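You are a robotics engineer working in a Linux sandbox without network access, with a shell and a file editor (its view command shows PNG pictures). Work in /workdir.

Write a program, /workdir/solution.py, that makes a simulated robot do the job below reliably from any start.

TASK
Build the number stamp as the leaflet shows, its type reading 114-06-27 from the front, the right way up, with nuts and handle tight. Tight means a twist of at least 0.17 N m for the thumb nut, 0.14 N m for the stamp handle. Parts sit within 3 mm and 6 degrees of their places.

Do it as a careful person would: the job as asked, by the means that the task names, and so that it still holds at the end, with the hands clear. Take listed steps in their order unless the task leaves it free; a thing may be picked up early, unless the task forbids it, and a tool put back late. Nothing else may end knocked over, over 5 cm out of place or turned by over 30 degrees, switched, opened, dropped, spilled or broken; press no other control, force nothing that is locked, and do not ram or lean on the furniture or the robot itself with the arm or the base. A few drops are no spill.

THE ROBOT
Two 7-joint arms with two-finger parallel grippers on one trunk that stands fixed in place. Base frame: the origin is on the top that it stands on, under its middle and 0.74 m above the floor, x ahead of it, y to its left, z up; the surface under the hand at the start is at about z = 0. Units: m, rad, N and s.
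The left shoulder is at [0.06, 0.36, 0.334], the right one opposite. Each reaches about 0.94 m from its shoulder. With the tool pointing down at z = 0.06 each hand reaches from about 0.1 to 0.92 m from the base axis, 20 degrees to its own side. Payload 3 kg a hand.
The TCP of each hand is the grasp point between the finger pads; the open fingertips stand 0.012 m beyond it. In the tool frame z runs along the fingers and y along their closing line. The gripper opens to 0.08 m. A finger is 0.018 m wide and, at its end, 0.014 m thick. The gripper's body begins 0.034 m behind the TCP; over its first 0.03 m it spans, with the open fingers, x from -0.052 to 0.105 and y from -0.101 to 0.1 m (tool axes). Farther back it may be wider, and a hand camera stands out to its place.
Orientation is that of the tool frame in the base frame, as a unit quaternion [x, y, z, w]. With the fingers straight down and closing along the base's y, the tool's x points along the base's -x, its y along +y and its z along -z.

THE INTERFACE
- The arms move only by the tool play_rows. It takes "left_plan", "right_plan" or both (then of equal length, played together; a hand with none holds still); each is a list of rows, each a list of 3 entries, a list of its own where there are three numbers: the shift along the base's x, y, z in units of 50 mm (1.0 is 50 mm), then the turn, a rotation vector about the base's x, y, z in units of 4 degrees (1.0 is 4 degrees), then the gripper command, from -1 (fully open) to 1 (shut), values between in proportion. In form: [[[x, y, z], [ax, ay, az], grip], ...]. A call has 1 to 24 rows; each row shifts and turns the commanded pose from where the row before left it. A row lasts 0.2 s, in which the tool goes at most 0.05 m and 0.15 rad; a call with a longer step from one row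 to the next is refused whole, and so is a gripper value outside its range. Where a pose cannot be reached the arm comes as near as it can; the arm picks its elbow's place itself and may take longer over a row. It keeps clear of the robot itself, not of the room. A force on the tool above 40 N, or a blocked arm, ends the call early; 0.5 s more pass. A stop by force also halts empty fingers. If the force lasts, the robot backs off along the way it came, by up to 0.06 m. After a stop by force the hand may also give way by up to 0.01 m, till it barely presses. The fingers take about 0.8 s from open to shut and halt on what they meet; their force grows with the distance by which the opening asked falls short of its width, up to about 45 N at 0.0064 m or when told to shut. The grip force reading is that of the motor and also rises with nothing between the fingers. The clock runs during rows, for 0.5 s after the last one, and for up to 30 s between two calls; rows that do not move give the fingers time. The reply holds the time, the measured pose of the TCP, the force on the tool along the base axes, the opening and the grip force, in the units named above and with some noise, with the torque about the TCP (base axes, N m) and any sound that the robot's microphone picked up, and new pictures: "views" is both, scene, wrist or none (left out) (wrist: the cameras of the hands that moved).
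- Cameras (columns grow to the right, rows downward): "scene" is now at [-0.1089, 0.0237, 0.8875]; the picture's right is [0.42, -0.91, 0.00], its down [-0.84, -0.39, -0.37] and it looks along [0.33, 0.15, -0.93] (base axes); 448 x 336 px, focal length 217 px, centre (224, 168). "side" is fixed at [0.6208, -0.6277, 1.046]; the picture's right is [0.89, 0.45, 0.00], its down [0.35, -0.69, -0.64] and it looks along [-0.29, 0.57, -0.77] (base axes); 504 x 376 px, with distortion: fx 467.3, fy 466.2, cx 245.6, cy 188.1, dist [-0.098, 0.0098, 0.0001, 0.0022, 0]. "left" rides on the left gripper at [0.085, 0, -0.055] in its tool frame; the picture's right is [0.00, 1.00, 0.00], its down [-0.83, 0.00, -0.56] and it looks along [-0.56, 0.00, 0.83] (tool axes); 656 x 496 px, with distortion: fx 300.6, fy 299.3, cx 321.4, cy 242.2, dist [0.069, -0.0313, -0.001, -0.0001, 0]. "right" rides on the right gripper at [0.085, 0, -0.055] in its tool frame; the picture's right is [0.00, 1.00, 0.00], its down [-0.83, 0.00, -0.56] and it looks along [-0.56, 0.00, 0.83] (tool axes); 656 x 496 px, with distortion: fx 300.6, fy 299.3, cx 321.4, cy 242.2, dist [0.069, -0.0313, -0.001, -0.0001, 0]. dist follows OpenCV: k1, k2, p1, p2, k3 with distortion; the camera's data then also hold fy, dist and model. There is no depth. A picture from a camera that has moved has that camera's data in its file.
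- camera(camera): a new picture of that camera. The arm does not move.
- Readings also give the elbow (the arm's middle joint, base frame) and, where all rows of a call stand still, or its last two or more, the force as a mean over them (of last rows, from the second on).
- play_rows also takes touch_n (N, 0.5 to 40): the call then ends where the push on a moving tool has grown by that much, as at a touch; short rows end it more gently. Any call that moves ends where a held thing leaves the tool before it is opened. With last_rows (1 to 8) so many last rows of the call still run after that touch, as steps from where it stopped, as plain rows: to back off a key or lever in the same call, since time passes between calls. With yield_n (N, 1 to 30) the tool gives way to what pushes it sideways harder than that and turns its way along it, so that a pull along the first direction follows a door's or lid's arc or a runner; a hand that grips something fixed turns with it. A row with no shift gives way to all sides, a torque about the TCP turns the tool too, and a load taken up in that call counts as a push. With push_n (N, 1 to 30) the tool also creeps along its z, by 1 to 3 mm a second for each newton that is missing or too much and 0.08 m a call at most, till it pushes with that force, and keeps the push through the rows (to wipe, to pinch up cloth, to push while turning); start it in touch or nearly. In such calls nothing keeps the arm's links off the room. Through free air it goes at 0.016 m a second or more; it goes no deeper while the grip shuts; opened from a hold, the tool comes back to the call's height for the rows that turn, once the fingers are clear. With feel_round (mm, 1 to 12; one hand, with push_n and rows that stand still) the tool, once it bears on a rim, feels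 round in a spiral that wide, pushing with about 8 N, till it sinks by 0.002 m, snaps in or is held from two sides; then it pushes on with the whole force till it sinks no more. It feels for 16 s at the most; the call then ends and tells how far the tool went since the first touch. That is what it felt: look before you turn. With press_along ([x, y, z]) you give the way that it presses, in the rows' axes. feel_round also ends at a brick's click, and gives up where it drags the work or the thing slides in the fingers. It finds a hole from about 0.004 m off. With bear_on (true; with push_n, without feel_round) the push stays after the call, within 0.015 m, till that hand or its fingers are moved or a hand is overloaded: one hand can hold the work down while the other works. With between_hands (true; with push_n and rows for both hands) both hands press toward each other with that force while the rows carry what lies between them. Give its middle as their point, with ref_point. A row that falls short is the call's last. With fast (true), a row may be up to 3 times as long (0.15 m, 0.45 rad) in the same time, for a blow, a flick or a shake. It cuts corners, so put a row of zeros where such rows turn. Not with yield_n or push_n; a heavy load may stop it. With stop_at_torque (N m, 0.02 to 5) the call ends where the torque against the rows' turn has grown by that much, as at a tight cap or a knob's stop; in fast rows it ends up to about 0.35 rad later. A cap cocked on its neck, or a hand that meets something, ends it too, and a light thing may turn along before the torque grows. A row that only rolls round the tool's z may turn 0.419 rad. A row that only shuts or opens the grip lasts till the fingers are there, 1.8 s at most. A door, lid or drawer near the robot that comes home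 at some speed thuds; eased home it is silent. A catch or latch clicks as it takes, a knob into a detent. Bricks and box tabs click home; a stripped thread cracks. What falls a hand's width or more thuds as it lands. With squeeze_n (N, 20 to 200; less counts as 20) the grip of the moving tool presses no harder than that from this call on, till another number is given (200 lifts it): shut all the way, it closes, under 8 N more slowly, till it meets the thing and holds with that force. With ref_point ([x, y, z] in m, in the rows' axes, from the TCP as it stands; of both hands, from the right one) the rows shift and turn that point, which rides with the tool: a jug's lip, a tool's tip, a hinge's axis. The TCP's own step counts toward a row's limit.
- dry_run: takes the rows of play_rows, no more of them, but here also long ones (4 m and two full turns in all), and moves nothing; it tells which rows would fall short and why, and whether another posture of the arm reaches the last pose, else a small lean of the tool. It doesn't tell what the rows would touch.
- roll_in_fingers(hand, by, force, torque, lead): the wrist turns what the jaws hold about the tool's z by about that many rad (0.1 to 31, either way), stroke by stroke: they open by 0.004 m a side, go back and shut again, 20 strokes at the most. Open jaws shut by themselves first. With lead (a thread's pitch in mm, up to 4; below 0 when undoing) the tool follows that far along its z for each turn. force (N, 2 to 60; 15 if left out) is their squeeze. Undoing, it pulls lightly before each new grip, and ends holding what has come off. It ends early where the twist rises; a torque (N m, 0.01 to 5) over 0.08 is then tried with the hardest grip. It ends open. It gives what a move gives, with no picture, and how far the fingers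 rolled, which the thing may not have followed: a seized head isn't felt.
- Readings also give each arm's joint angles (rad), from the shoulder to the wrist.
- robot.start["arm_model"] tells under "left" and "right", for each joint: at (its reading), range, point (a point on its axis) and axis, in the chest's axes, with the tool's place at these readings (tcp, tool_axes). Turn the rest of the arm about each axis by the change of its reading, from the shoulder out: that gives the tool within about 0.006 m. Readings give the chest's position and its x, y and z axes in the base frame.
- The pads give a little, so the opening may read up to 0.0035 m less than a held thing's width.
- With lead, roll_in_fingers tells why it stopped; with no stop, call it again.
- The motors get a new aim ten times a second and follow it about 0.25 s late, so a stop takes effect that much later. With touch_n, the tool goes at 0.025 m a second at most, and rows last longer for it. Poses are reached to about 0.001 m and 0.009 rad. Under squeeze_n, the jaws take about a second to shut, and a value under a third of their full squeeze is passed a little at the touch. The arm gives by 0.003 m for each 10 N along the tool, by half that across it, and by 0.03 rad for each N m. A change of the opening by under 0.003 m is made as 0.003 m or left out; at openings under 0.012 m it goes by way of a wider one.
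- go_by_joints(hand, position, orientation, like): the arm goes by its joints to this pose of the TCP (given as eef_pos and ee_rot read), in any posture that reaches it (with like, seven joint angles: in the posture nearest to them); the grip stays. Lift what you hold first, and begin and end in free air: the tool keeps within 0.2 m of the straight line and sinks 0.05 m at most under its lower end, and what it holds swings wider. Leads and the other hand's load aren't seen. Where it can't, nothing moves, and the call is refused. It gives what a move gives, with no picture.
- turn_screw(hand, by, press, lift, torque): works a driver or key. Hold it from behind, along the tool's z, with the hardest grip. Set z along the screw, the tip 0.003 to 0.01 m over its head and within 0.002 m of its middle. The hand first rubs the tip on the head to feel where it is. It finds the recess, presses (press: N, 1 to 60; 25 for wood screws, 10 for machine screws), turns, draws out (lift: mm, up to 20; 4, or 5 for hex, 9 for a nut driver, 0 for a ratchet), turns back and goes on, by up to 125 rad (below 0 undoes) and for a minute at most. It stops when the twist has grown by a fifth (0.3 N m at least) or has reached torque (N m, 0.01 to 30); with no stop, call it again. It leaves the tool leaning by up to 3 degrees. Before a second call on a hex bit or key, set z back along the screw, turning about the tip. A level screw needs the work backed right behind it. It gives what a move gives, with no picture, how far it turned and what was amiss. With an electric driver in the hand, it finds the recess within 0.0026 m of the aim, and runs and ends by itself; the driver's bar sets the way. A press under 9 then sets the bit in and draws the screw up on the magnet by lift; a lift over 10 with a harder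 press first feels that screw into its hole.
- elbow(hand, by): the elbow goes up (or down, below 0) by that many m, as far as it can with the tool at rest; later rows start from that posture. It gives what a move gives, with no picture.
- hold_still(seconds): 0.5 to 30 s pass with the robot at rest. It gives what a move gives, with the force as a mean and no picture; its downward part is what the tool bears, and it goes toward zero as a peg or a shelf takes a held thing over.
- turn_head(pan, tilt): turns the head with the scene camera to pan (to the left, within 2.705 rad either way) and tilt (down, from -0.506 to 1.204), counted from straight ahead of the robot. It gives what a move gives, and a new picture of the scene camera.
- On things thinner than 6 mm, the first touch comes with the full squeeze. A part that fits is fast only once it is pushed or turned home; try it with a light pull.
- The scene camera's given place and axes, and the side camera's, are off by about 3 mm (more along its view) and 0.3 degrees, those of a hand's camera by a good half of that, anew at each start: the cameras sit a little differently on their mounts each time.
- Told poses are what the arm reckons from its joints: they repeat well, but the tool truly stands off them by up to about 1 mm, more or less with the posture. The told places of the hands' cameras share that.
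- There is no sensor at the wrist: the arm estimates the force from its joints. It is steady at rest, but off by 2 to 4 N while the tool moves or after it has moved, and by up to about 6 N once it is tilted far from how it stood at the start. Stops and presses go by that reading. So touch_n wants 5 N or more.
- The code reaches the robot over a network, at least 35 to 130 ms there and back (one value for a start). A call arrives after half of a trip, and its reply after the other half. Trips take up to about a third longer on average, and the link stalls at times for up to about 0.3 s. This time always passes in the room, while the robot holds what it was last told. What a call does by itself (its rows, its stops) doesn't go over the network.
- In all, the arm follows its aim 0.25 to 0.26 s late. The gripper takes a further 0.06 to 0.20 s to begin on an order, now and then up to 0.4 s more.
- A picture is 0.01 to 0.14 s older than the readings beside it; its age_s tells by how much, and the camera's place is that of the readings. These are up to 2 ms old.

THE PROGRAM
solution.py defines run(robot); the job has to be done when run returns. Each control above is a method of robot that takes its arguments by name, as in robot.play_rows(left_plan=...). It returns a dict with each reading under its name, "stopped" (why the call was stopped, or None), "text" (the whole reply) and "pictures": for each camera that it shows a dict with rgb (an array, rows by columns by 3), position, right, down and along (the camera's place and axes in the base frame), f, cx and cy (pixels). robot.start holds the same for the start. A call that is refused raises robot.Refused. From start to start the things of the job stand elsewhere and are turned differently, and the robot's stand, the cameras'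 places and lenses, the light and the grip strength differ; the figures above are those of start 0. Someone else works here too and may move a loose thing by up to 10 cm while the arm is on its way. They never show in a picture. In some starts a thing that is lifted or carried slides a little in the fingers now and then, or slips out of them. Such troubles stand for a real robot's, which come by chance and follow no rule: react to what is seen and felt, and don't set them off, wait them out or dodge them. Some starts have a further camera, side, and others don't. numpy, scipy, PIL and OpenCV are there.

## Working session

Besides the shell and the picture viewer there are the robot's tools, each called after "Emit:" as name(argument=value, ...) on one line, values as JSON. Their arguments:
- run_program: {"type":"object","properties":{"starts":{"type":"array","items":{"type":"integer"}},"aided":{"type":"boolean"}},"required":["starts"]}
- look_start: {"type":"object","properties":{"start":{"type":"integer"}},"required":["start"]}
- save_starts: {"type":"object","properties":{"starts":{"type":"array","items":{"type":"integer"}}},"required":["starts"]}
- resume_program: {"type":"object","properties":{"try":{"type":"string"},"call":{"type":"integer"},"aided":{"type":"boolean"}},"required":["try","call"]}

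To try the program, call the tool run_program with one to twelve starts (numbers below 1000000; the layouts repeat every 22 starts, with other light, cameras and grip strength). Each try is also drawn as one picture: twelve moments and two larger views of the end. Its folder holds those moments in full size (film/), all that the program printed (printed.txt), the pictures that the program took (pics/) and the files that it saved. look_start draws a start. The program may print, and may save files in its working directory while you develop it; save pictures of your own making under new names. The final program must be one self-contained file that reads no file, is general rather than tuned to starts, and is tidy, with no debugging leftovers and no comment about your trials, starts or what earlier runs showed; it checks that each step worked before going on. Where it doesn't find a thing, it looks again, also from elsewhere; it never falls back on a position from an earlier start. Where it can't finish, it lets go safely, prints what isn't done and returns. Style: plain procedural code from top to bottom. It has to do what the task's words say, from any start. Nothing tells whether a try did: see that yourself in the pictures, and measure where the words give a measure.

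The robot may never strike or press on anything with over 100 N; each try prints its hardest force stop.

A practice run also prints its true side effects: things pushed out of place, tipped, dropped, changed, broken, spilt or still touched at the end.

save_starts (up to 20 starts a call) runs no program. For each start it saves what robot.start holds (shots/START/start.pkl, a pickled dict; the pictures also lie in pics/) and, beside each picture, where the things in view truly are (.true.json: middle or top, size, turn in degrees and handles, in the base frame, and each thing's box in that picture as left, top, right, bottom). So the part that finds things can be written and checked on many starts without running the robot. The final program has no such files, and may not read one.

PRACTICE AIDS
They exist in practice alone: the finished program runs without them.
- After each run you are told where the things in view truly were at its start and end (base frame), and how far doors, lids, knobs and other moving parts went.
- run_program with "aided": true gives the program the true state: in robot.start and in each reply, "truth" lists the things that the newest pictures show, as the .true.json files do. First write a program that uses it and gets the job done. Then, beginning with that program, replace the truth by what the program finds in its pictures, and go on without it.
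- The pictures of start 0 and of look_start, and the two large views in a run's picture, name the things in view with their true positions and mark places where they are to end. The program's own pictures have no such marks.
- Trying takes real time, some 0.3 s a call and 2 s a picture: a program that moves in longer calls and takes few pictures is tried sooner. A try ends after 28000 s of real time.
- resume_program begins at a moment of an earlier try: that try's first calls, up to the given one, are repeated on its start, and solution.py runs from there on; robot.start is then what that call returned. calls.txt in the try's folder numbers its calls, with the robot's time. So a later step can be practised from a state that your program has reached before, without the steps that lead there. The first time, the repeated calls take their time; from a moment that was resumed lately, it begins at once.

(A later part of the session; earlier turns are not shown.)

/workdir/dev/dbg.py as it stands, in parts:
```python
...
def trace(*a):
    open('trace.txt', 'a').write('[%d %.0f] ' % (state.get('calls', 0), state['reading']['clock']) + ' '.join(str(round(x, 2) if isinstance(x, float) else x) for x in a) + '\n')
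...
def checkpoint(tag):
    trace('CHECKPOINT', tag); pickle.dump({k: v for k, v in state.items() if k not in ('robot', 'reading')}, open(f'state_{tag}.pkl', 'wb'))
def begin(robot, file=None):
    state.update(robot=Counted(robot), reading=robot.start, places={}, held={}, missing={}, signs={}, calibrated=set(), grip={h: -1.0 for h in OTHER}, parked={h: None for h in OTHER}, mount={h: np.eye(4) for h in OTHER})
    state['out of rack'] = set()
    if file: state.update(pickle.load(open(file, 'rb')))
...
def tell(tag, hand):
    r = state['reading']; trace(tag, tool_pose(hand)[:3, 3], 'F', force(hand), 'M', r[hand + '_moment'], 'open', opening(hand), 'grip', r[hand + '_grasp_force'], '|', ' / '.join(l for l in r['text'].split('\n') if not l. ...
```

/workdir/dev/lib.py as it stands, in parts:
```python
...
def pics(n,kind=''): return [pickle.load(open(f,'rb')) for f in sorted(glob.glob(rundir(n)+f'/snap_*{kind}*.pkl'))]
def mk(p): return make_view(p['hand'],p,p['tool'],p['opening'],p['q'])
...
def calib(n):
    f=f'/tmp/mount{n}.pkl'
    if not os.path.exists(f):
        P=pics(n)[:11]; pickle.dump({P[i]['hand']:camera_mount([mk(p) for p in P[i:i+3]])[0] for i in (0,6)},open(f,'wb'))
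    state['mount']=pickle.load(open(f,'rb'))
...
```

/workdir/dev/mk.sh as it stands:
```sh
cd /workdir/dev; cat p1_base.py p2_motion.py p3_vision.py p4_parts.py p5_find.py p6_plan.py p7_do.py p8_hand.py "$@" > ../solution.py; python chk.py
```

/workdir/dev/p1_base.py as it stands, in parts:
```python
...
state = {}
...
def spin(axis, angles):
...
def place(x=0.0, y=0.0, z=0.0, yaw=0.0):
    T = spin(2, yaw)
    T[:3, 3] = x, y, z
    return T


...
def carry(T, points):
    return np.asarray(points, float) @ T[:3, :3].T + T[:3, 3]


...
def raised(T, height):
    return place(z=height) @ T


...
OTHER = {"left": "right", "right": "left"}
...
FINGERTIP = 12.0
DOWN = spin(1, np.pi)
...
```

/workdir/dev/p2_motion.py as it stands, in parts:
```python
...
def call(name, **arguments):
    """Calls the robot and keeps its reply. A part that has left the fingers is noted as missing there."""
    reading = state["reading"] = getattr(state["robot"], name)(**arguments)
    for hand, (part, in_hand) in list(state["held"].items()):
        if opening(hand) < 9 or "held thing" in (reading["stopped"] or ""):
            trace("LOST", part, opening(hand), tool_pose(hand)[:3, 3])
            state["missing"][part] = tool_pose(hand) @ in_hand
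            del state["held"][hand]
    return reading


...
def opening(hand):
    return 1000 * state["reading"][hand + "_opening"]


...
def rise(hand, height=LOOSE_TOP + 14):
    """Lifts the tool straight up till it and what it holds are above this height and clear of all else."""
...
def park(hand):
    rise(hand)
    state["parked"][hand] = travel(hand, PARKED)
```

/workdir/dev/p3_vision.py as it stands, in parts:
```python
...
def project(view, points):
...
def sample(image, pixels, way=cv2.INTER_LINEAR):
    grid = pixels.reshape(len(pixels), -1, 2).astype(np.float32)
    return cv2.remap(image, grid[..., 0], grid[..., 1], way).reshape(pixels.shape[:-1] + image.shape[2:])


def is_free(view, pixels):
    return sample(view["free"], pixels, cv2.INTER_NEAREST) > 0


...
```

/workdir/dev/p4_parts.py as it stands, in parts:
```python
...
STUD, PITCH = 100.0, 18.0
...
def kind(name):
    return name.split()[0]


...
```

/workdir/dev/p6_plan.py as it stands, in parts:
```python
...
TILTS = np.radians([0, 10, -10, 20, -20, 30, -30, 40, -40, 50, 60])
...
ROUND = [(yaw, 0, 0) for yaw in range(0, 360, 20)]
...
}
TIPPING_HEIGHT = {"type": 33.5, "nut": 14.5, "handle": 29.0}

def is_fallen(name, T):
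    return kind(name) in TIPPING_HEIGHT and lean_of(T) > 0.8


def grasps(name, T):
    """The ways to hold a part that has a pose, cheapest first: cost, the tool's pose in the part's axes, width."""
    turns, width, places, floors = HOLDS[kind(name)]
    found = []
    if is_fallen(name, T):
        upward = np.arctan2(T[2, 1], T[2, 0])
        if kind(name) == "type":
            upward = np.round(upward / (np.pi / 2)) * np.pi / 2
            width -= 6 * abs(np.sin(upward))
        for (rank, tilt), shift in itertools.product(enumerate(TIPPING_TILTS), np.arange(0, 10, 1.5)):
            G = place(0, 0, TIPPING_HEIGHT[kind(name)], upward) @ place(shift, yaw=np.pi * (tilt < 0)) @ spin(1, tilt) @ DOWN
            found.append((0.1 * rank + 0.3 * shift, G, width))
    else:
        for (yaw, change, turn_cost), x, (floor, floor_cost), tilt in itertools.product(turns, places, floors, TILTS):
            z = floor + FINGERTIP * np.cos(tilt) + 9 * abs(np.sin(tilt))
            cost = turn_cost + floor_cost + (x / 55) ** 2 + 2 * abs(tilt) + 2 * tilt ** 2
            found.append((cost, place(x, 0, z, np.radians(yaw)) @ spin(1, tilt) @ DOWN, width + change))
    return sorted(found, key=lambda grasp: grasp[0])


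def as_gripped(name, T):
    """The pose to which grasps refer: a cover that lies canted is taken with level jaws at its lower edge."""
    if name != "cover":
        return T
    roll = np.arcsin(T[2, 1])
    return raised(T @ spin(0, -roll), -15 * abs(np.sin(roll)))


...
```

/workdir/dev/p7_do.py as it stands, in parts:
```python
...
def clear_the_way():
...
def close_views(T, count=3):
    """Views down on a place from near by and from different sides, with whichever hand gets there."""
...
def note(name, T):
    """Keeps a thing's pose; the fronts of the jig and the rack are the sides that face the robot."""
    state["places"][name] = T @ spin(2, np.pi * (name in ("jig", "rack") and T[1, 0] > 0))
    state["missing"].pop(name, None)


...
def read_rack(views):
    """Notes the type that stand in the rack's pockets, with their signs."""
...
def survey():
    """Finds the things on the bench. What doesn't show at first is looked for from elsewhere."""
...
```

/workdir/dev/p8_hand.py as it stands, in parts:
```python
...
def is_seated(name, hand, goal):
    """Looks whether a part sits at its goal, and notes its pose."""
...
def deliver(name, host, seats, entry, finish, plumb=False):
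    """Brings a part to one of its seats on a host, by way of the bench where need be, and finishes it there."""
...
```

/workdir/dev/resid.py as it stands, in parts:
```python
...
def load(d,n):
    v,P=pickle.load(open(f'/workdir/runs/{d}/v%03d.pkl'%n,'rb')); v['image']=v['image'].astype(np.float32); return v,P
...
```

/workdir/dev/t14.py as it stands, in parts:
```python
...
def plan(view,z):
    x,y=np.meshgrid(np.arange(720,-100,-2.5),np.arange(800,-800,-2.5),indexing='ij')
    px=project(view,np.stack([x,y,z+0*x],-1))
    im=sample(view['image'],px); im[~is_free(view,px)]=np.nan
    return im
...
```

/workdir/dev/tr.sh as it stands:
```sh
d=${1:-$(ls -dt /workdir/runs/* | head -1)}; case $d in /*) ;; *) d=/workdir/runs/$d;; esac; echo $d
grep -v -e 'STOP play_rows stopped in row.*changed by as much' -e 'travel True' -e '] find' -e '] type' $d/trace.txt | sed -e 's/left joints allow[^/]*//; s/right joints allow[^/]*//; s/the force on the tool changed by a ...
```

View /tmp/m.png

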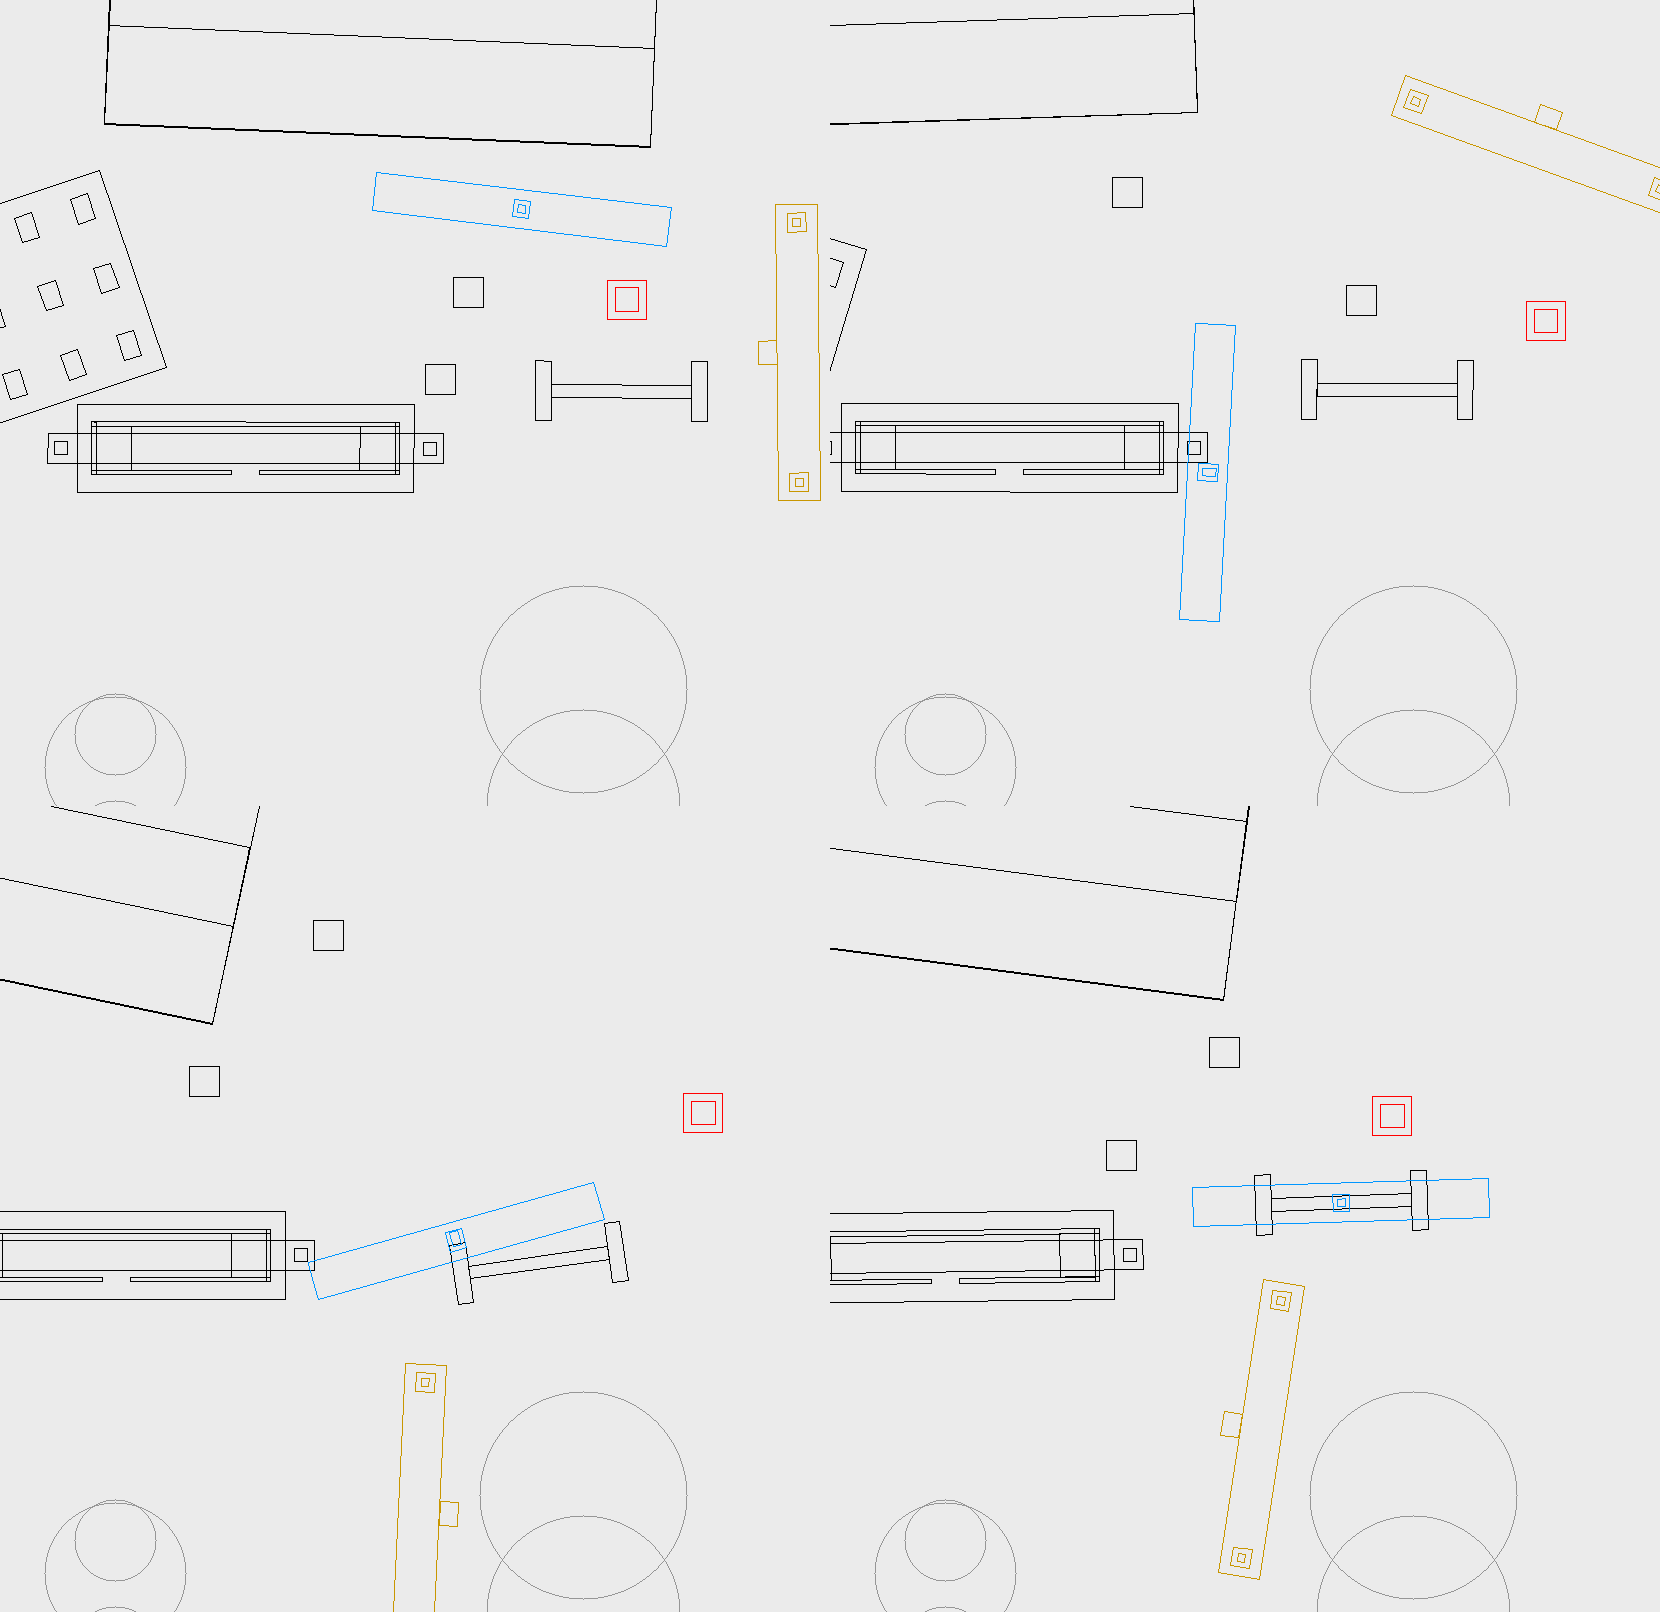

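```bash
cd /workdir/dev; ls /workdir/pics /workdir/dev | head -120; python - <<'E'
from lib import *
best=[]
for n in (0,2,4,8,15,19):
    calib(n); P=pickle.load(open(f'/tmp/places{n}.pkl','rb'))[0]
    B=P['leaflet']@place(y=-96.5)@spin(0,-0.47)
    x,z=np.meshgrid(np.arange(-210,210,.35),np.arange(297,0,-.35))
    pts=carry(B,np.stack([x,0*x,z],2))
    for p in pics(n):
        v=mk(p); px=project(v,pts); f=is_free(v,px).mean()
        a=cv2.contourArea(np.float32(px[[0,0,-1,-1],[0,-1,-1,0]]))
        if f>0.9: best.append((a,n,sample(v['image'],px,cv2.INTER_CUBIC)))
best.sort(key=lambda t:-t[0]); print([(round(a),n) for a,n,_ in best[:5]])
if best: cv2.imwrite('/tmp/m.png',np.clip(best[0][2],0,255).astype(np.uint8)[...,::-1])
E
```

```text
/workdir/dev:
chk.py
dbg.py
e1.py
e2.py
e3.py
e4.py
e5.py
explib.py
fitcol.py
geo.py
kin0.py
kin1.py
lib.py
mk.sh
mont.py
p1_base.py
p2_motion.py
p3_vision.py
p4_parts.py
p5_find.py
p6_plan.py
p7_do.py
p8_hand.py
resid.py
show.py
t1.py
t10.py
t11.py
t12.py
t13.py
t14.py
t15.py
t16.py
t17.py
t18.py
t19.py
t2.py
t20.py
t21.py
t22.py
t23.py
t24.py
t25.py
t26.py
t27.py
t28.py
t29.py
t3.py
t30.py
t4.py
t5.py
t6.py
t7.py
t8.py
t9.py
top.py
tr.sh
vis0.py
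vw.py
x1.py
x2.py
x3.py
x4.py
x5.py
x6.py
xlib.py

/workdir/pics:
[]
```

```bash
cd /workdir/dev; python - <<'E'
from lib import *
best=[]
for n in range(22):
    calib(n); P=pickle.load(open(f'/tmp/places{n}.pkl','rb'))[0]
    B=P['leaflet']@place(y=-96.5)@spin(0,-0.47)
    x,z=np.meshgrid(np.arange(-210,210,.4),np.arange(297,0,-.4))
    pts=carry(B,np.stack([x,0*x,z],2))
    for p in pics(n):
        v=mk(p); px=project(v,pts[::20,::20]); f=is_free(v,px).mean()
        best.append((f,n,v,pts))
        best.sort(key=lambda t:-t[0]); best=best[:2]
print([(round(a,2),n) for a,n,_,_ in best[:5]])
f,n,v,pts=best[0]
cv2.imwrite('/tmp/m.png',np.clip(sample(v['image'],project(v,pts),cv2.INTER_CUBIC),0,255).astype(np.uint8)[...,::-1])
E
ls /workdir/runs/003_start3 /workdir/runs/003_start3/pics | head -60
```

```text
[(np.float64(0.97), 5), (np.float64(0.96), 5)]
/workdir/runs/003_start3:
pics

/workdir/runs/003_start3/pics:
000_left.json
000_left.png
000_right.json
000_right.png
000_scene.json
000_scene.png
000_side.json
000_side.png
```

View /tmp/m.png

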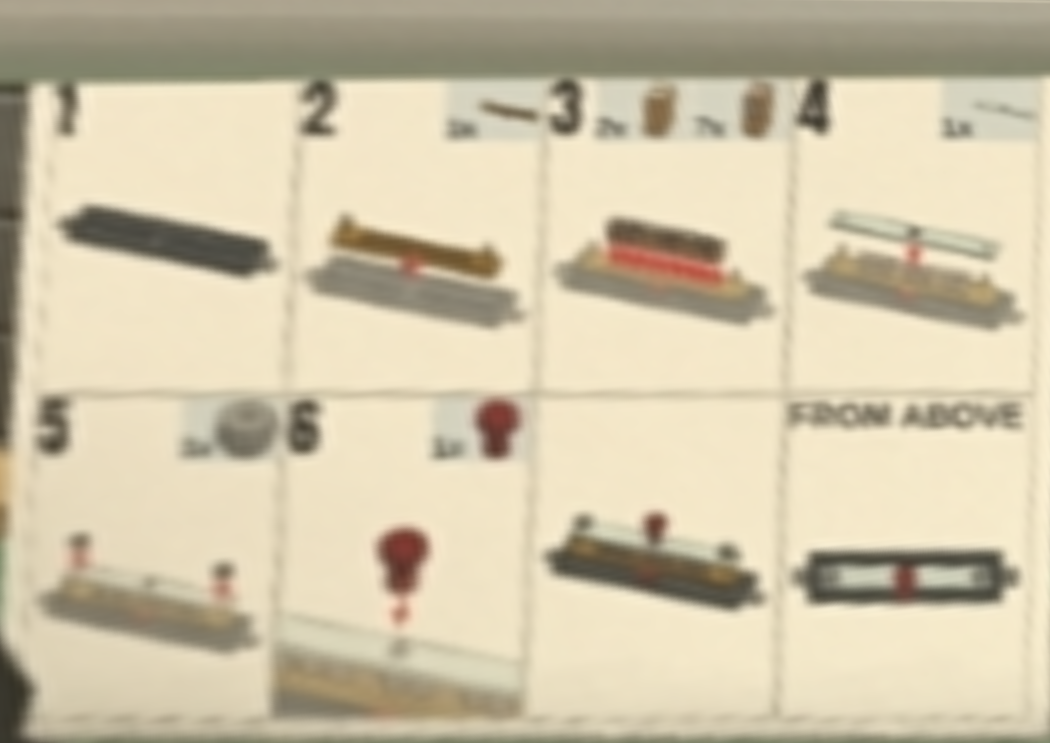

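```bash
cd /workdir/dev; python - <<'E'
import pickle
for n in range(22): print(n,''.join(pickle.load(open(f'/tmp/places{n}.pkl','rb'))[2].values()),end='  ')
E
echo; ls /workdir/runs/019_start2 | head -70 | tr '\n' ' '; cat /workdir/runs/019_start2/printed.txt | tail -20; sh tr.sh 019_start2 | tail -30
```

```text
0 03-47186-215  1 03-47186-215  2 03-47186-215  3 03-47186-215  4 03-47186-215  5 03-47186-215  6 03-47186-215  7 03-47186-215  8 03-47186-215  9 03-47186-215  10 03-47186-215  11 03-47186-215  12 03-47186-215  13 03-47186-215  14 03-47186-215  15 03-47186-215  16 03-47186-215  17 03-47186-215  18 03-47186-215  19 03-47186-215  20 03-47186-215  21 03-47186-215  
calls.txt film film.png fits.pkl pics printed.txt solution.py state_cover.pkl state_frame.pkl state_nut.pkl state_survey.pkl trace.txt v001.pkl v002.pkl v003.pkl v004.pkl v005.pkl v006.pkl v007.pkl v008.pkl v009.pkl v010.pkl v011.pkl v012.pkl v013.pkl v014.pkl v015.pkl v016.pkl v017.pkl v018.pkl v019.pkl v020.pkl v021.pkl v022.pkl v023.pkl v024.pkl v025.pkl v026.pkl v027.pkl v028.pkl v029.pkl v030.pkl v031.pkl v032.pkl v033.pkl v034.pkl v035.pkl v036.pkl v037.pkl v038.pkl v039.pkl v040.pkl v041.pkl v042.pkl v043.pkl v044.pkl v045.pkl v046.pkl v047.pkl v048.pkl v049.pkl [144 187] seated cover True [0.21 0.67 1.12] [-0.03 -0.33 -0.27] 0.81
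[144 187] True
[144 187] truth [('stamp frame', [0.238, 0.1, 0.04], -90.0, [0.017, 0.063]), ('stamp cover', [0.245, 0.1, 0.059], 90.0, [0.051, 0.066])]
[144 187] CHECKPOINT cover
[144 187] ===== nut 1 None direct left 0.36 [-1. 0. 0. 0. 0. 1. 0. 0. -0. 0. -1. 14.5] 39 39 [399.25 -74.19 0.]
[150 197] fit nut 1 [43] at [399.1 -74.54 0.] moved [-0.15 -0.35 0.] [0. 0. 0.] met 0.78
[150 197] colour nut 1 0.36
[152 199] fit nut 1 [44] at [399.97 -74.52 0.] moved [0.88 0.02 0.] [0. 0. 0.] met 0.62
[152 199] colour nut 1 0.13
[154 201] at grasp [-0.57 -0.08 -0.3] [-0.11 0. -0.11]
[159 208] fit nut 1 [45] at [245.45 -0.03 91.58] moved [0.06 -0.6 -0.12] [0.91 0.02 -0.01] met 0.95
[159 208] fit frame [45] at [244.7 99.6 17.26] moved [-0.12 -1.16 0.19] [0. -0. -0.15] met 0.81
[161 209] fit nut 1 [46] at [244.84 -0.84 70.18] moved [-0.03 -0.28 -0.21] [0.32 -0.01 -0.] met 0.95
[161 209] fit frame [46] at [244.7 99.63 17.28] moved [0. 0.02 0.01] [0. 0. 0.07] met 0.76
[163 212] down [244.6 1.4 76.1] F [0.1 -0.3 -1.] M [0.08, -0.12, 0.07] open 22.0 grip 28.9 | / stops so far: 3, the hardest at 40 N / stopped in row 4 (left hand): TOUCH
[163 212] err [-0.33 0.27 0.59] [-0.22 -0.09 -0.1]
[163 212] CHECKPOINT nut
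[164 273] rolled [245.3 1. 73.2] F [-0.3 0.5 1.1] M [-0.1, -0.16, -0.26] open 35.2 grip 0.1 | stops so far: 3, the hardest at 40 N / fingers rolled: 19.373 / strokes: 7
[164 273] [-0.21 0.52 1.11 2.62 -1.04 0.52 -3.44]
[164 273] truth [('thumb nut', [0.245, 0.0, 0.067], 164.0, [0.059, 0.074])]
[165 273] truth [('thumb nut', [0.245, 0.0, 0.067], 164.0, [0.059, 0.074])]
[166 343] rolled [244.7 0.7 70.] F [1.1 1.2 0.8] M [0.02, -0.03, 0.12] open 35.2 grip 0.1 | stops so far: 3, the hardest at 40 N / fingers rolled: 15.83 / strokes: 7
[166 343] [-0.21 0.55 1.11 2.6 -1.08 0.55 -3.05]
[166 343] truth [('thumb nut', [0.245, 0.0, 0.065], 5.0, [0.057, 0.072])]
[167 343] truth [('thumb nut', [0.245, 0.0, 0.065], 5.0, [0.057, 0.072])]
[168 343] STOP roll_in_fingers the twist at the wrist rose to the torque asked for
[168 382] rolled [244.9 0.3 72.8] F [1.1 1.5 0.5] M [-0.06, 0.09, -0.04] open 35.2 grip 0.1 | stops so far: 3, the hardest at 40 N / fingers rolled: 5.201 / strokes: 4 / stopped: the twist at the wrist rose to the torque asked for
[168 382] [0.12 0.31 0.83 2.65 -0.7 0.36 -1.31]
[168 382] truth [('thumb nut', [0.244, 0.0, 0.065], 3.0, [0.057, 0.072])]
[169 382] truth [('thumb nut', [0.244, 0.0, 0.065], 3.0, [0.057, 0.072])]
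```

```bash
cd /workdir/dev; python - <<'E'
import re
s=open('p6_plan.py').read()
a=s.index('ROUND = '); b=s.index('TIPPING_HEIGHT =')
s=s[:a]+'''ACROSS, LENGTHWISE, ROUND = (0, 180), (90, 270), range(0, 360, 20)
ALONG = (0, 25, -25, 50, -50, 75, -75, 100, -100)
HOLDS = {  # the turns of the jaws in degrees, the width between them, places along the part, the fingertips' height, cost
    "frame": [(ACROSS, 32, ALONG, 2, 0), (ACROSS, 32, ALONG, 7.5, 0.1)],
    "type": [(ACROSS, 20, [0], 18, 0), (ACROSS, 20, [0], 25, 0.8), (LENGTHWISE, 14, [0], 18, 1.5), (LENGTHWISE, 14, [0], 25, 2.3)],
    "cover": [(ACROSS, 30, ALONG, -5, 0), (ACROSS, 30, ALONG, 0.5, 0.2), (range(0, 360, 30), 6, [0], 8.8, 4)],
    "nut": [(ROUND, 23, [0], 2.5, 0)],
    "handle": [(ROUND, 30, [0], 16, 0)],
}
'''+s[b:]
s=s.replace('''    turns, width, places, floors = HOLDS[kind(name)]
    found = []
    if is_fallen(name, T):
        upward = np.arctan2(T[2, 1], T[2, 0])''','''    found = []
    if is_fallen(name, T):
        upward, width = np.arctan2(T[2, 1], T[2, 0]), HOLDS[kind(name)][0][1]''')
a=s.index('        for (yaw, change, turn_cost)'); b=s.index('    return sorted(found, key=lambda grasp')
s=s[:a]+'''        for yaws, width, places, floor, cost in HOLDS[kind(name)]:
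            for yaw, x, tilt in itertools.product(yaws, places, TILTS):
                G = place(x, 0, floor + FINGERTIP * np.cos(tilt) + 9 * abs(np.sin(tilt)), np.radians(yaw)) @ spin(1, tilt) @ DOWN
                found.append((cost + (x / 55) ** 2 + 2 * abs(tilt) + 2 * tilt ** 2, G, width))
'''+s[b:]
s=s.replace("return raised(T @ spin(0, -roll), -15 * abs(np.sin(roll)))","return raised(T @ spin(0, -roll), -min(15 * abs(np.sin(roll)), T[2, 3]))")
open('p6_plan.py','w').write(s)
s=open('p2_motion.py').read()
s=s.replace("opening(hand) < 9 or","opening(hand) < 2 or")
open('p2_motion.py','w').write(s)
E
cat > p9_job.py <<'E'


# ---------------------------------------------------------------- the job

TEXT = "114-06-27"
TWIST = {"nut": 0.3, "handle": 0.25}  # N m, well above the 0.17 and 0.14 that count as tight
THREAD = 5.5  # how far a nut or the handle goes down its stud


def screw_home(name, plan, goal):
    """Turns a part down its stud till it is tight. Tells whether it is, and lies on what it clamps."""
    hand = plan["hand"]
    del state["held"][hand]
    for _ in range(6):
        stopped = call("roll_in_fingers", hand=hand, by=31, force=15, torque=TWIST[kind(name)], lead=1.0)["stopped"]
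        tell("rolled", hand)
        if stopped:
            break
    note(name, raised(goal, -THREAD))
    state["grip"][hand] = 1 - opening(hand) / 40
    rise(hand)
    return is_seated(name, hand, raised(goal, -THREAD)) and "torque asked for" in (stopped or "")


def set_type(slot, sign):
    for _ in range(3):
        names = [name for name, known in state["signs"].items() if known == sign and name not in state["built"]]
        if names and deliver(names[0], "frame", [place(PITCH * (slot - 4), 0, -2)], 17, leave):
            state["built"].add(names[0])
            return True
        if names and state["signs"][names[0]] == sign:
            break
        read_rack(close_views(state["places"]["rack"]))
    return False


def round_seats(x, z):
    return [place(x, 0, z, yaw) for yaw in np.radians(ROUND)]


def build():
    """Does the leaflet's steps in their order. Gives what is left undone, or None."""
    clear_the_way()
    missing = survey()
    checkpoint("survey")
    if missing:
        return f"nothing is built, as the {missing} can't be found"
    if not deliver("frame", "jig", [place(z=17)], 7, leave):
        return "the frame is not in the jig, and nothing is built on it"
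    checkpoint("frame")
    for slot, sign in enumerate(TEXT):
        if not set_type(slot, sign):
            return f"the type '{TEXT[slot:]}', the cover, the nuts and the handle are not fitted"
    checkpoint("type")
    if not deliver("cover", "frame", [place(z=34), place(z=34, yaw=np.pi)], 13, leave):
        return "the cover, the nuts and the handle are not fitted"
    checkpoint("cover")
    for name, x in (("nut 1", -STUD), ("nut 2", STUD)):
        if not deliver(name, "frame", round_seats(x, 45), 3, screw_home, plumb=True):
            return "the nuts are not both tight, and the handle is not fitted"
    checkpoint("nuts")
    if not deliver("handle", "cover", round_seats(0, 14), 3, screw_home, plumb=True):
        return "the handle is not tight"
    return None
E
cat > x7.py <<'E'

def run(robot):
    begin(robot); state['built'] = set(); state['tries'] = 4
    undone = build(); trace('RESULT', undone); print(undone)
    for hand in OTHER: park(hand)
E
sh mk.sh p9_job.py dbg.py x7.py; (OMP_NUM_THREADS=1 python t30.py 13 3 & OMP_NUM_THREADS=1 python t30.py 15 8; wait)
```

```text
13 cz0 r0 p0 | fr r1.6 x-25 t0 j16/16 | co l4.7 x0 t0 j16/16 | nu l0.6 x0 t0 j16/16 | nu RELAY l1.1 x0 t10 j16/16 | hae r1.9 x0 t0 j16/16 20s
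15 cz4 r18 p0 | fr r0.7 x0 t0 j16/16 | ty8 RELAY l0.8 x0 t10 j16/16 | co RELAY l2.7 x75 t0 j16/16 | nu r0.3 x0 t0 j16/16 | nu l0.7 x0 t0 j16/16 | hae r1.5 x0 t0 j16/16 25s
8 cz12 r0 p0 | fr r4.7 x-75 t10 j16/16 | co r1.4 x0 t0 j16/16 | nu r0.6 x0 t0 j16/16 | nu l0.5 x0 t0 j16/16 | hae l0.7 x0 t0 j16/16 19s
3 cz12 r-25 p-1 | fr RELAY r8.4 x100 t30 j16/16 | ty3 l3.9 x0 t10 j16/10 | ty2 RELAY l2.9 x0 t10 j16/16 | ty0 RELAY l3.9 x0 t10 j16/16 | co RELAY r2.5 x25 t10 j16/16 | nu r0.3 x0 t0 j16/16 | nu l1.1 x0 t0 j16/16 | hae r1.1 x0 t0 j16/16 38s
```

Emit:
run_program(starts=[2,13,15,3], aided=true)

```text
start 2: the program ran to its end; ended at 378 s after 186 calls; force stops 1, the hardest at 44 N; side effects: none; picture: runs/020_start2/film.png
truly, at the start (base frame, m): stamp frame middle [0.142, -0.084, 0.023], turned -106.0 degrees; number type middle [0.268, 0.413, 0.023], turned -89.0 degrees; number type middle [0.324, 0.368, 0.023], turned -89.0 degrees; number type middle [0.213, 0.32, 0.023], turned -89.0 degrees; dash type middle [0.323, 0.46, 0.023], turned -89.0 degrees; number type middle [0.211, 0.458, 0.023], turned -89.0 degrees; number type middle [0.269, 0.321, 0.023], turned -89.0 degrees; dash type middle [0.213, 0.366, 0.023], turned -89.0 degrees; number type middle [0.324, 0.414, 0.023], turned -89.0 degrees; number type middle [0.267, 0.459, 0.023], turned -89.0 degrees; stamp cover middle [0.294, -0.071, 0.02], turned -102.0 degrees; thumb nut middle [0.399, -0.074, 0.008], turned -82.0 degrees; thumb nut middle [0.489, -0.128, 0.008], turned -87.0 degrees; stamp handle middle [0.248, -0.327, 0.018], turned 42.0 degrees; stamp leaflet middle [0.559, 0.206, 0.133], turned -100.0 degrees; spare type middle [0.268, 0.367, 0.023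], turned -89.0 degrees
truly, at the end (base frame, m): stamp frame middle [0.239, 0.099, 0.04], turned -90.0 degrees; number type middle [0.246, 0.172, 0.033], turned -90.0 degrees; number type middle [0.246, 0.153, 0.033], turned -90.0 degrees; number type middle [0.246, 0.135, 0.033], turned -90.0 degrees; dash type middle [0.323, 0.461, 0.023], turned -89.0 degrees; number type middle [0.211, 0.459, 0.023], turned -89.0 degrees; number type middle [0.269, 0.322, 0.023], turned -89.0 degrees; dash type middle [0.213, 0.367, 0.023], turned -89.0 degrees; number type middle [0.324, 0.415, 0.023], turned -89.0 degrees; number type middle [0.267, 0.46, 0.023], turned -89.0 degrees; stamp cover middle [0.294, -0.071, 0.02], turned -102.0 degrees; thumb nut middle [0.399, -0.074, 0.008], turned -82.0 degrees; thumb nut middle [0.489, -0.128, 0.008], turned -87.0 degrees; stamp handle middle [0.248, -0.327, 0.018], turned 42.0 degrees
the type '-06-27', the cover, the nuts and the handle are not fitted

start 13: the program ran to its end; ended at 669 s after 387 calls; force stops 1, the hardest at 43 N; side effects: ns cover is still touched; picture: runs/020_start13/film.png
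truly, at the start (base frame, m): stamp frame middle [0.32, -0.519, 0.023], turned -179.0 degrees; number type middle [0.347, 0.094, 0.023], turned -71.0 degrees; number type middle [0.415, 0.068, 0.023], turned -71.0 degrees; number type middle [0.323, -0.011, 0.023], turned -71.0 degrees; dash type middle [0.385, 0.155, 0.023], turned -71.0 degrees; number type middle [0.279, 0.119, 0.023], turned -71.0 degrees; number type middle [0.376, 0.007, 0.023], turned -71.0 degrees; dash type middle [0.309, 0.032, 0.023], turned -71.0 degrees; number type middle [0.4, 0.112, 0.023], turned -71.0 degrees; number type middle [0.332, 0.137, 0.023], turned -71.0 degrees; stamp cover middle [0.43, -0.313, 0.008], turned -97.0 degrees; thumb nut middle [0.298, -0.251, 0.008], turned 76.0 degrees; thumb nut middle [0.366, -0.272, 0.008], turned -54.0 degrees; stamp handle middle [0.36, -0.394, 0.018], turned -62.0 degrees; spare type middle [0.429, 0.025, 0.023], turned -71.0 degrees; spare type middle [0.362, 0.05, 0.023], turned -71.0 degrees
truly, at the end (base frame, m): stamp frame middle [0.153, -0.026, 0.023], turned -167.0 degrees; number type middle [0.222, -0.016, 0.039], turned -167.0 degrees; number type middle [0.205, -0.02, 0.037], turned -166.0 degrees; number type middle [0.188, -0.024, 0.035], turned -167.0 degrees; dash type middle [0.118, -0.039, 0.025], turned -167.0 degrees; number type middle [0.153, -0.031, 0.03], turned -167.0 degrees; number type middle [0.135, -0.035, 0.028], turned -167.0 degrees; dash type middle [0.17, -0.027, 0.032], turned -167.0 degrees; number type middle [0.101, -0.043, 0.023], turned -167.0 degrees; number type middle [0.083, -0.047, 0.021], turned -166.0 degrees; stamp cover middle [0.148, -0.006, 0.029], turned -167.0 degrees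; thumb nut middle [0.298, -0.251, 0.008], turned 76.0 degrees; thumb nut middle [0.243, 0.022, 0.042], turned 12.0 degrees; stamp handle middle [0.36, -0.394, 0.018], turned -62.0 degrees
the nuts are not both tight, and the handle is not fitted

start 15: the program ran to its end; ended at 824 s after 416 calls; force stops 0; side effects: none; picture: runs/020_start15/film.png
truly, at the start (base frame, m): stamp frame middle [0.485, -0.458, 0.023], turned 70.0 degrees; number type middle [0.353, 0.191, 0.023], turned -107.0 degrees; number type middle [0.394, 0.131, 0.023], turned -107.0 degrees; number type middle [0.273, 0.119, 0.023], turned -107.0 degrees; dash type middle [0.42, 0.219, 0.023], turned -107.0 degrees; number type middle [0.313, 0.251, 0.023], turned -107.0 degrees; number type middle [0.327, 0.103, 0.023], turned -107.0 degrees; dash type middle [0.286, 0.163, 0.023], turned -107.0 degrees; number type middle [0.407, 0.175, 0.023], turned -107.0 degrees; number type middle [0.366, 0.235, 0.023], turned -107.0 degrees; stamp cover middle [0.226, -0.204, 0.012], turned 177.0 degrees; thumb nut middle [0.442, -0.14, 0.008], turned 116.0 degrees; thumb nut middle [0.359, -0.321, 0.008], turned -99.0 degrees; stamp handle middle [0.343, -0.462, 0.018], turned -154.0 degrees; stamp leaflet middle [0.591, 0.019, 0.133], turned -88.0 degrees; spare type middle [0.381, 0.087, 0.023], turned -107.0 degrees
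truly, at the end (base frame, m): stamp frame middle [0.238, -0.05, 0.04], turned -90.0 degrees; number type middle [0.246, 0.022, 0.033], turned -90.0 degrees; number type middle [0.245, 0.004, 0.033], turned -91.0 degrees; number type middle [0.245, -0.014, 0.033], turned -90.0 degrees; dash type middle [0.245, -0.086, 0.033], turned -90.0 degrees; number type middle [0.245, -0.05, 0.033], turned -90.0 degrees; number type middle [0.245, -0.068, 0.033], turned -90.0 degrees; dash type middle [0.245, -0.032, 0.033], turned -90.0 degrees; number type middle [0.245, -0.104, 0.033], turned -90.0 degrees; number type middle [0.245, -0.122, 0.033], turned -90.0 degrees; stamp cover middle [0.244, -0.049, 0.059], turned 90.0 degrees; thumb nut middle [0.442, -0.14, 0.008], turned 116.0 degrees; thumb nut middle [0.245, 0.05, 0.064], turned 19.0 degrees; stamp handle middle [0.343, -0.462, 0.018], turned -154.0 degrees
the nuts are not both tight, and the handle is not fitted

start 3: the program ran to its end; ended at 175 s after 99 calls; force stops 0; side effects: none; picture: runs/020_start3/film.png
truly, at the start (base frame, m): stamp frame middle [0.047, -0.24, 0.023], turned -3.0 degrees; number type middle [0.271, 0.293, 0.023], turned -103.0 degrees; number type middle [0.315, 0.236, 0.023], turned -103.0 degrees; number type middle [0.196, 0.216, 0.023], turned -103.0 degrees; dash type middle [0.336, 0.325, 0.023], turned -103.0 degrees; number type middle [0.227, 0.351, 0.023], turned -103.0 degrees; number type middle [0.25, 0.204, 0.023], turned -103.0 degrees; dash type middle [0.206, 0.261, 0.023], turned -103.0 degrees; number type middle [0.326, 0.28, 0.023], turned -103.0 degrees; number type middle [0.282, 0.338, 0.023], turned -103.0 degrees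; stamp cover middle [0.259, -0.261, 0.017], turned 106.0 degrees; thumb nut middle [0.379, -0.067, 0.008], turned -56.0 degrees; thumb nut middle [0.491, -0.163, 0.008], turned 29.0 degrees; stamp handle middle [0.354, -0.451, 0.018], turned -135.0 degrees; stamp leaflet middle [0.56, 0.113, 0.133], turned -102.0 degrees; spare type middle [0.305, 0.191, 0.023], turned -103.0 degrees
truly, at the end (base frame, m): stamp frame middle [0.047, -0.24, 0.023], turned -3.0 degrees; number type middle [0.271, 0.293, 0.023], turned -103.0 degrees; number type middle [0.315, 0.236, 0.023], turned -103.0 degrees; number type middle [0.196, 0.216, 0.023], turned -103.0 degrees; dash type middle [0.336, 0.325, 0.023], turned -103.0 degrees; number type middle [0.227, 0.351, 0.023], turned -103.0 degrees; number type middle [0.25, 0.204, 0.023], turned -103.0 degrees; dash type middle [0.206, 0.261, 0.023], turned -103.0 degrees; number type middle [0.326, 0.28, 0.023], turned -103.0 degrees; number type middle [0.282, 0.338, 0.023], turned -103.0 degrees; stamp cover middle [0.259, -0.261, 0.017], turned 106.0 degrees; thumb nut middle [0.379, -0.067, 0.008], turned -56.0 degrees; thumb nut middle [0.491, -0.163, 0.008], turned 29.0 degrees; stamp handle middle [0.354, -0.451, 0.018], turned -135.0 degrees
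the frame is not in the jig, and nothing is built on it
```

```bash
cd /workdir/dev; sh tr.sh 020_start2 | tail -42 | cut -c1-260; sh tr.sh 020_start3 | tail -22 | cut -c1-260
```

```text
[38 51] ===== frame None direct left 1.14 [-1. 0. 0. 25. 0. 1. 0. 0. -0. 0. -1. 19.5] 48 48 [148.88 -86.22 0.]
[43 60] colour frame 0.33
[45 62] colour frame 0.37
[47 64] at grasp [-0.07 -0.19 -0.1] [-0.09 -0.07 0.14]
[56 74] down [245.1 72.6 41.] F [0. 1.2 -3.6] M [-0.44, 0.05, 0.13] open 32.0 grip 28.9 | / stopped in row 5 (left hand): TOUCH
[56 74] err [-0. -0.29 4.87] [0.21 -0.17 -0.06]
[62 79] down [244.7 72.4 41.2] F [0. -0.2 -3.1] M [-0.11, -0.2, 0.05] open 32.0 grip 29.2 | / stopped in row 4 (left hand): TOUCH
[62 79] err [-0.44 -0.22 5.16] [0.03 -0.16 -0.27]
[63 79] STOP play_rows stopped in row 5 (left hand): the force on the tool passed its limit at 44 N (the readings are from after the stop); the commanded pose is now the measured one
[63 85] felt [245.3 72.5 37.2] F [-0.5 1.3 -1.6] M [-0.36, -0.12, 0.04] open 32.0 grip 28.6 | / the left tool went since the first touch: [0.0005, 0.0003, -0.0039] / stops so far: 1, the hardest at 44 N / stopped in row 5 (left hand): the force on the tool pas
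[63 85] err [0.16 -0.12 1.16]
[66 87] colour frame 0.36
[66 87] seated frame True [0.14 0.18 0.39] [-0.01 -0.16 0.02] 0.92
[66 87] CHECKPOINT frame
[66 87] ===== type 5 1 direct left 2.56 [-0.98 0. 0.17 0. 0. 1. 0. 0. -0.17 0. -0.98 31.38] 36 36 [267.34 413.87 5.]
[73 98] at grasp [0.6 0.14 -0.78] [0.02 -0.06 0.06]
[83 111] down [246. 169.9 45.9] F [0.5 -0.2 1.4] M [0.1, -0.13, 0.17] open 20.0 grip 28.6 | / stops so far: 1, the hardest at 44 N / stopped in row 11 (left hand): TOUCH
[83 111] err [0.73 -0.55 0.31] [0.04 0.06 0.18]
[86 113] seated type 5 True [0.74 -0.23 0.21] [-0.77 0.22 0.1] 0.95
[86 113] ===== type 10 1 direct right 2.37 [-1. 0. 0. 0. 0. 1. 0. 0. -0. 0. -1. 30.] 36 30 [324.41 369.09 5.]
[88 118] refused left [0.06 -0.16 -0.37 2.64 -1. 0.78 0.61] [0. -0.9 0. 1.9 0. 1.7 -0.3] [446. 548. 208.] [310. 360. 722.] it found no way there; nothing moved
[97 132] at grasp [0.08 0.5 -0.7] [-0.16 -0. 0.05]
[107 146] down [246.3 153.5 44.4] F [-0.8 -1.5 5.6] M [0.08, 0.07, 0.15] open 20.0 grip 28.4 | / stops so far: 1, the hardest at 44 N
[107 146] err [0.65 -0.5 -0.45] [-0.06 0.2 0.17]
[110 148] seated type 10 True [0.23 -0.6 -0.33] [-0.55 0.05 0.22] 1.0
[110 148] ===== type 3 4 relay left 4.09 [0. 1. -0. 0. 0.98 -0. -0.17 0. -0.17 0. -0.98 31.38] 30 30 [213.38 320.89 5.]
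[120 172] at grasp [0.41 -0.06 0.12] [0.18 -0.36 -0.]
[123 176] refused left [1.06 0.14 -0.97 2.84 -2.82 -0.41 -0.22] [1.02 -0.23 -0.94 2.94 -1.75 0.12 -1.06] [213. 320. 97.] [357. 232. 132.] it found no way there; nothing moved
[124 178] refused left [0.99 -0.04 -0.92 2.9 -2.23 -0.14 -0.71] [1.02 -0.23 -0.94 2.94 -1.75 0.12 -1.06] [290. 243. 103.] [357. 232. 132.] it found no way there; nothing moved
[126 180] refused left [-0.8 -0.1 1.13 2.68 -2.76 -0.15 0.28] [0.62 0.06 0.04 2.72 0.35 0.46 -2.28] [357. 232. 133.] [360. 120. 101.] it found no way there; nothing moved
[126 180] refused left [-0.8 -0.1 1.13 2.68 -2.76 -0.15 0.28] [-0.09 -0.02 0.59 2.7 -1.21 0.15 -1.] [357. 232. 133.] [419. 109. 156.] it found no way there; nothing moved
[134 195] ===== type 3 4 direct right 1.09 [1. -0. -0. 0. -0. -1. 0. 0. -0. 0. -1. 30.] 36 26 [359.5 119.77 0.]
[144 209] at grasp [0.48 -0.4 -0.6] [0.31 0.08 0.35]
[153 221] down [246. 135. 44.9] F [-1.3 0.7 6.1] M [-0.29, 0.0, 0.26] open 20.0 grip 29.1 | / stops so far: 1, the hardest at 44 N
[153 221] err [0.25 -0.12 -0.19] [-0.01 -0.11 0.06]
[156 224] seated type 3 True [0.14 -1.47 1.11] [0.25 -0.13 0.53] 0.73
[156 224] no plan type 2 [0.02 1. 0. 212.51 -1. 0.02 0. 366.78 0. 0. 1. 5.]
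[165 269] no plan type 2 [0.02 1. 0. 212.43 -1. 0.02 0. 366.41 0. 0. 1. 5.]
[171 306] no plan type 2 [0.01 1. 0. 212.74 -1. 0.01 0. 366.84 0. 0. 1. 5.]
[177 343] no plan type 2 [0.02 1. 0. 213. -1. 0.02 0. 366.63 0. 0. 1. 5.]
[177 343] RESULT the type '-06-27', the cover, the nuts and the handle are not fitted
[177 343] refused left [0.68 -0.37 -0.02 2.98 -0.35 1.09 -0.3] [0. -0.9 0. 1.9 0. 1.7 -0.3] [248. 274. 152.] [310. 360. 722.] it found no way there; nothing moved
[40 55] ===== frame None relay right 8.38 [-0.87 0. -0.5 100. 0. 1. 0. 0. 0.5 0. -0.87 16.89] 48 48 [46.73 -234.15 0.]
[41 69] refused left [-0.26 -0.35 -0.04 2.98 0.55 0.99 0.5] [0. -0.9 0. 1.9 0. 1.7 -0.3] [300. 362. 152.] [310. 360. 722.] it found no way there; nothing moved
[44 76] refused right [0.21 -0.54 -0.18 2.79 -1.52 0.44 -1.84] [0.23 0.37 0.2 2.72 -2.83 -0.55 -2.96] [494. -342. 326.] [147. -239. 87.] it found no way there; nothing moved
[45 78] refused right [0.21 -0.09 0.02 2.76 -2.13 -0.06 -2.45] [0.23 0.37 0.2 2.72 -2.83 -0.55 -2.96] [377. -200. 146.] [147. -239. 87.] it found no way there; nothing moved
[46 79] refused right [0.25 0.13 0.08 2.75 -2.46 -0.3 -2.73] [0.23 0.37 0.2 2.72 -2.83 -0.55 -2.96] [254. -194. 93.] [147. -239. 87.] it found no way there; nothing moved
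[48 80] refused right [0.2 0.08 0.05 2.63 -2.66 -0.48 -2.96] [0.23 0.37 0.2 2.72 -2.83 -0.55 -2.96] [296. -217. 134.] [147. -239. 87.] it found no way there; nothing moved
[50 81] refused right [0.17 0.04 0.03 2.55 -2.77 -0.48 -3.1] [0.23 0.37 0.2 2.72 -2.83 -0.55 -2.96] [344. -238. 154.] [147. -239. 87.] it found no way there; nothing moved
[51 81] ===== frame None relay right 8.82 [-0.77 0. -0.64 100. 0. 1. 0. 0. 0.64 0. -0.77 22.48] 48 48 [46.73 -234.15 0.]
[53 102] refused right [-0.3 -0.32 0.49 2.94 -0.36 0.72 -1.2] [-0.6 -1.1 1.6 3.01 1.27 1.75 -0.37] [352. -366. 147.] [147. -239. 92.] it found no way there; nothing moved
[54 104] refused right [-0.49 -0.76 1.1 2.97 0.5 1.26 -0.83] [-0.6 -1.1 1.6 3.01 1.27 1.75 -0.37] [240. -306. 158.] [147. -239. 92.] it found no way there; nothing moved
[55 105] refused right [-0.52 -0.86 1.31 3. 0.84 1.45 -0.56] [-0.6 -1.1 1.6 3.01 1.27 1.75 -0.37] [186. -269. 130.] [147. -239. 92.] it found no way there; nothing moved
[57 106] refused right [-0.41 -0.83 1.24 2.94 0.86 1.44 -0.4] [-0.6 -1.1 1.6 3.01 1.27 1.75 -0.37] [198. -224. 143.] [147. -239. 92.] it found no way there; nothing moved
[59 108] refused right [-0.59 -0.78 1.33 2.92 0.77 1.43 -0.58] [-0.6 -1.1 1.6 3.01 1.27 1.75 -0.37] [204. -254. 135.] [147. -239. 92.] it found no way there; nothing moved
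[60 108] no plan frame [1. 0.05 0. 46.73 -0.05 1. 0. -234.15 0. 0. 1. 0.]
[67 146] ===== frame None relay right 8.33 [-0.87 0. -0.5 100. 0. 1. 0. 0. 0.5 0. -0.87 16.89] 48 48 [46.76 -232.63 0.]
[69 161] refused right [0.46 -0.22 -0.12 2.94 -1.47 0.19 -1.7] [0.24 0.37 0.2 2.72 -2.82 -0.55 -2.96] [361. -199. 145.] [147. -238. 87.] it found no way there; nothing moved
[70 163] refused right [0.39 0.07 -0.01 2.84 -2.12 -0.18 -2.37] [0.24 0.37 0.2 2.72 -2.82 -0.55 -2.96] [257. -166. 92.] [147. -238. 87.] it found no way there; nothing moved
[71 164] refused right [0.29 0.22 0.13 2.77 -2.49 -0.37 -2.64] [0.24 0.37 0.2 2.72 -2.82 -0.55 -2.96] [193. -190. 82.] [147. -238. 87.] it found no way there; nothing moved
[73 166] refused right [0.47 0.14 0.29 2.54 -2.57 -0.47 -2.68] [0.24 0.37 0.2 2.72 -2.82 -0.55 -2.96] [214. -74. 142.] [147. -238. 87.] it found no way there; nothing moved
[75 167] refused right [0.29 0.15 0.25 2.54 -2.61 -0.48 -3.04] [0.24 0.37 0.2 2.72 -2.82 -0.55 -2.96] [266. -126. 134.] [147. -238. 87.] it found no way there; nothing moved
[76 167] RESULT the frame is not in the jig, and nothing is built on it
[78 172] refused right [0.02 -0.16 -0.3 2.56 -1.03 0.67 -1.16] [0. -0.9 0. 1.9 0. 1.7 -0.3] [501. -538. 245.] [310. -360. 722.] it found no way there; nothing moved
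```

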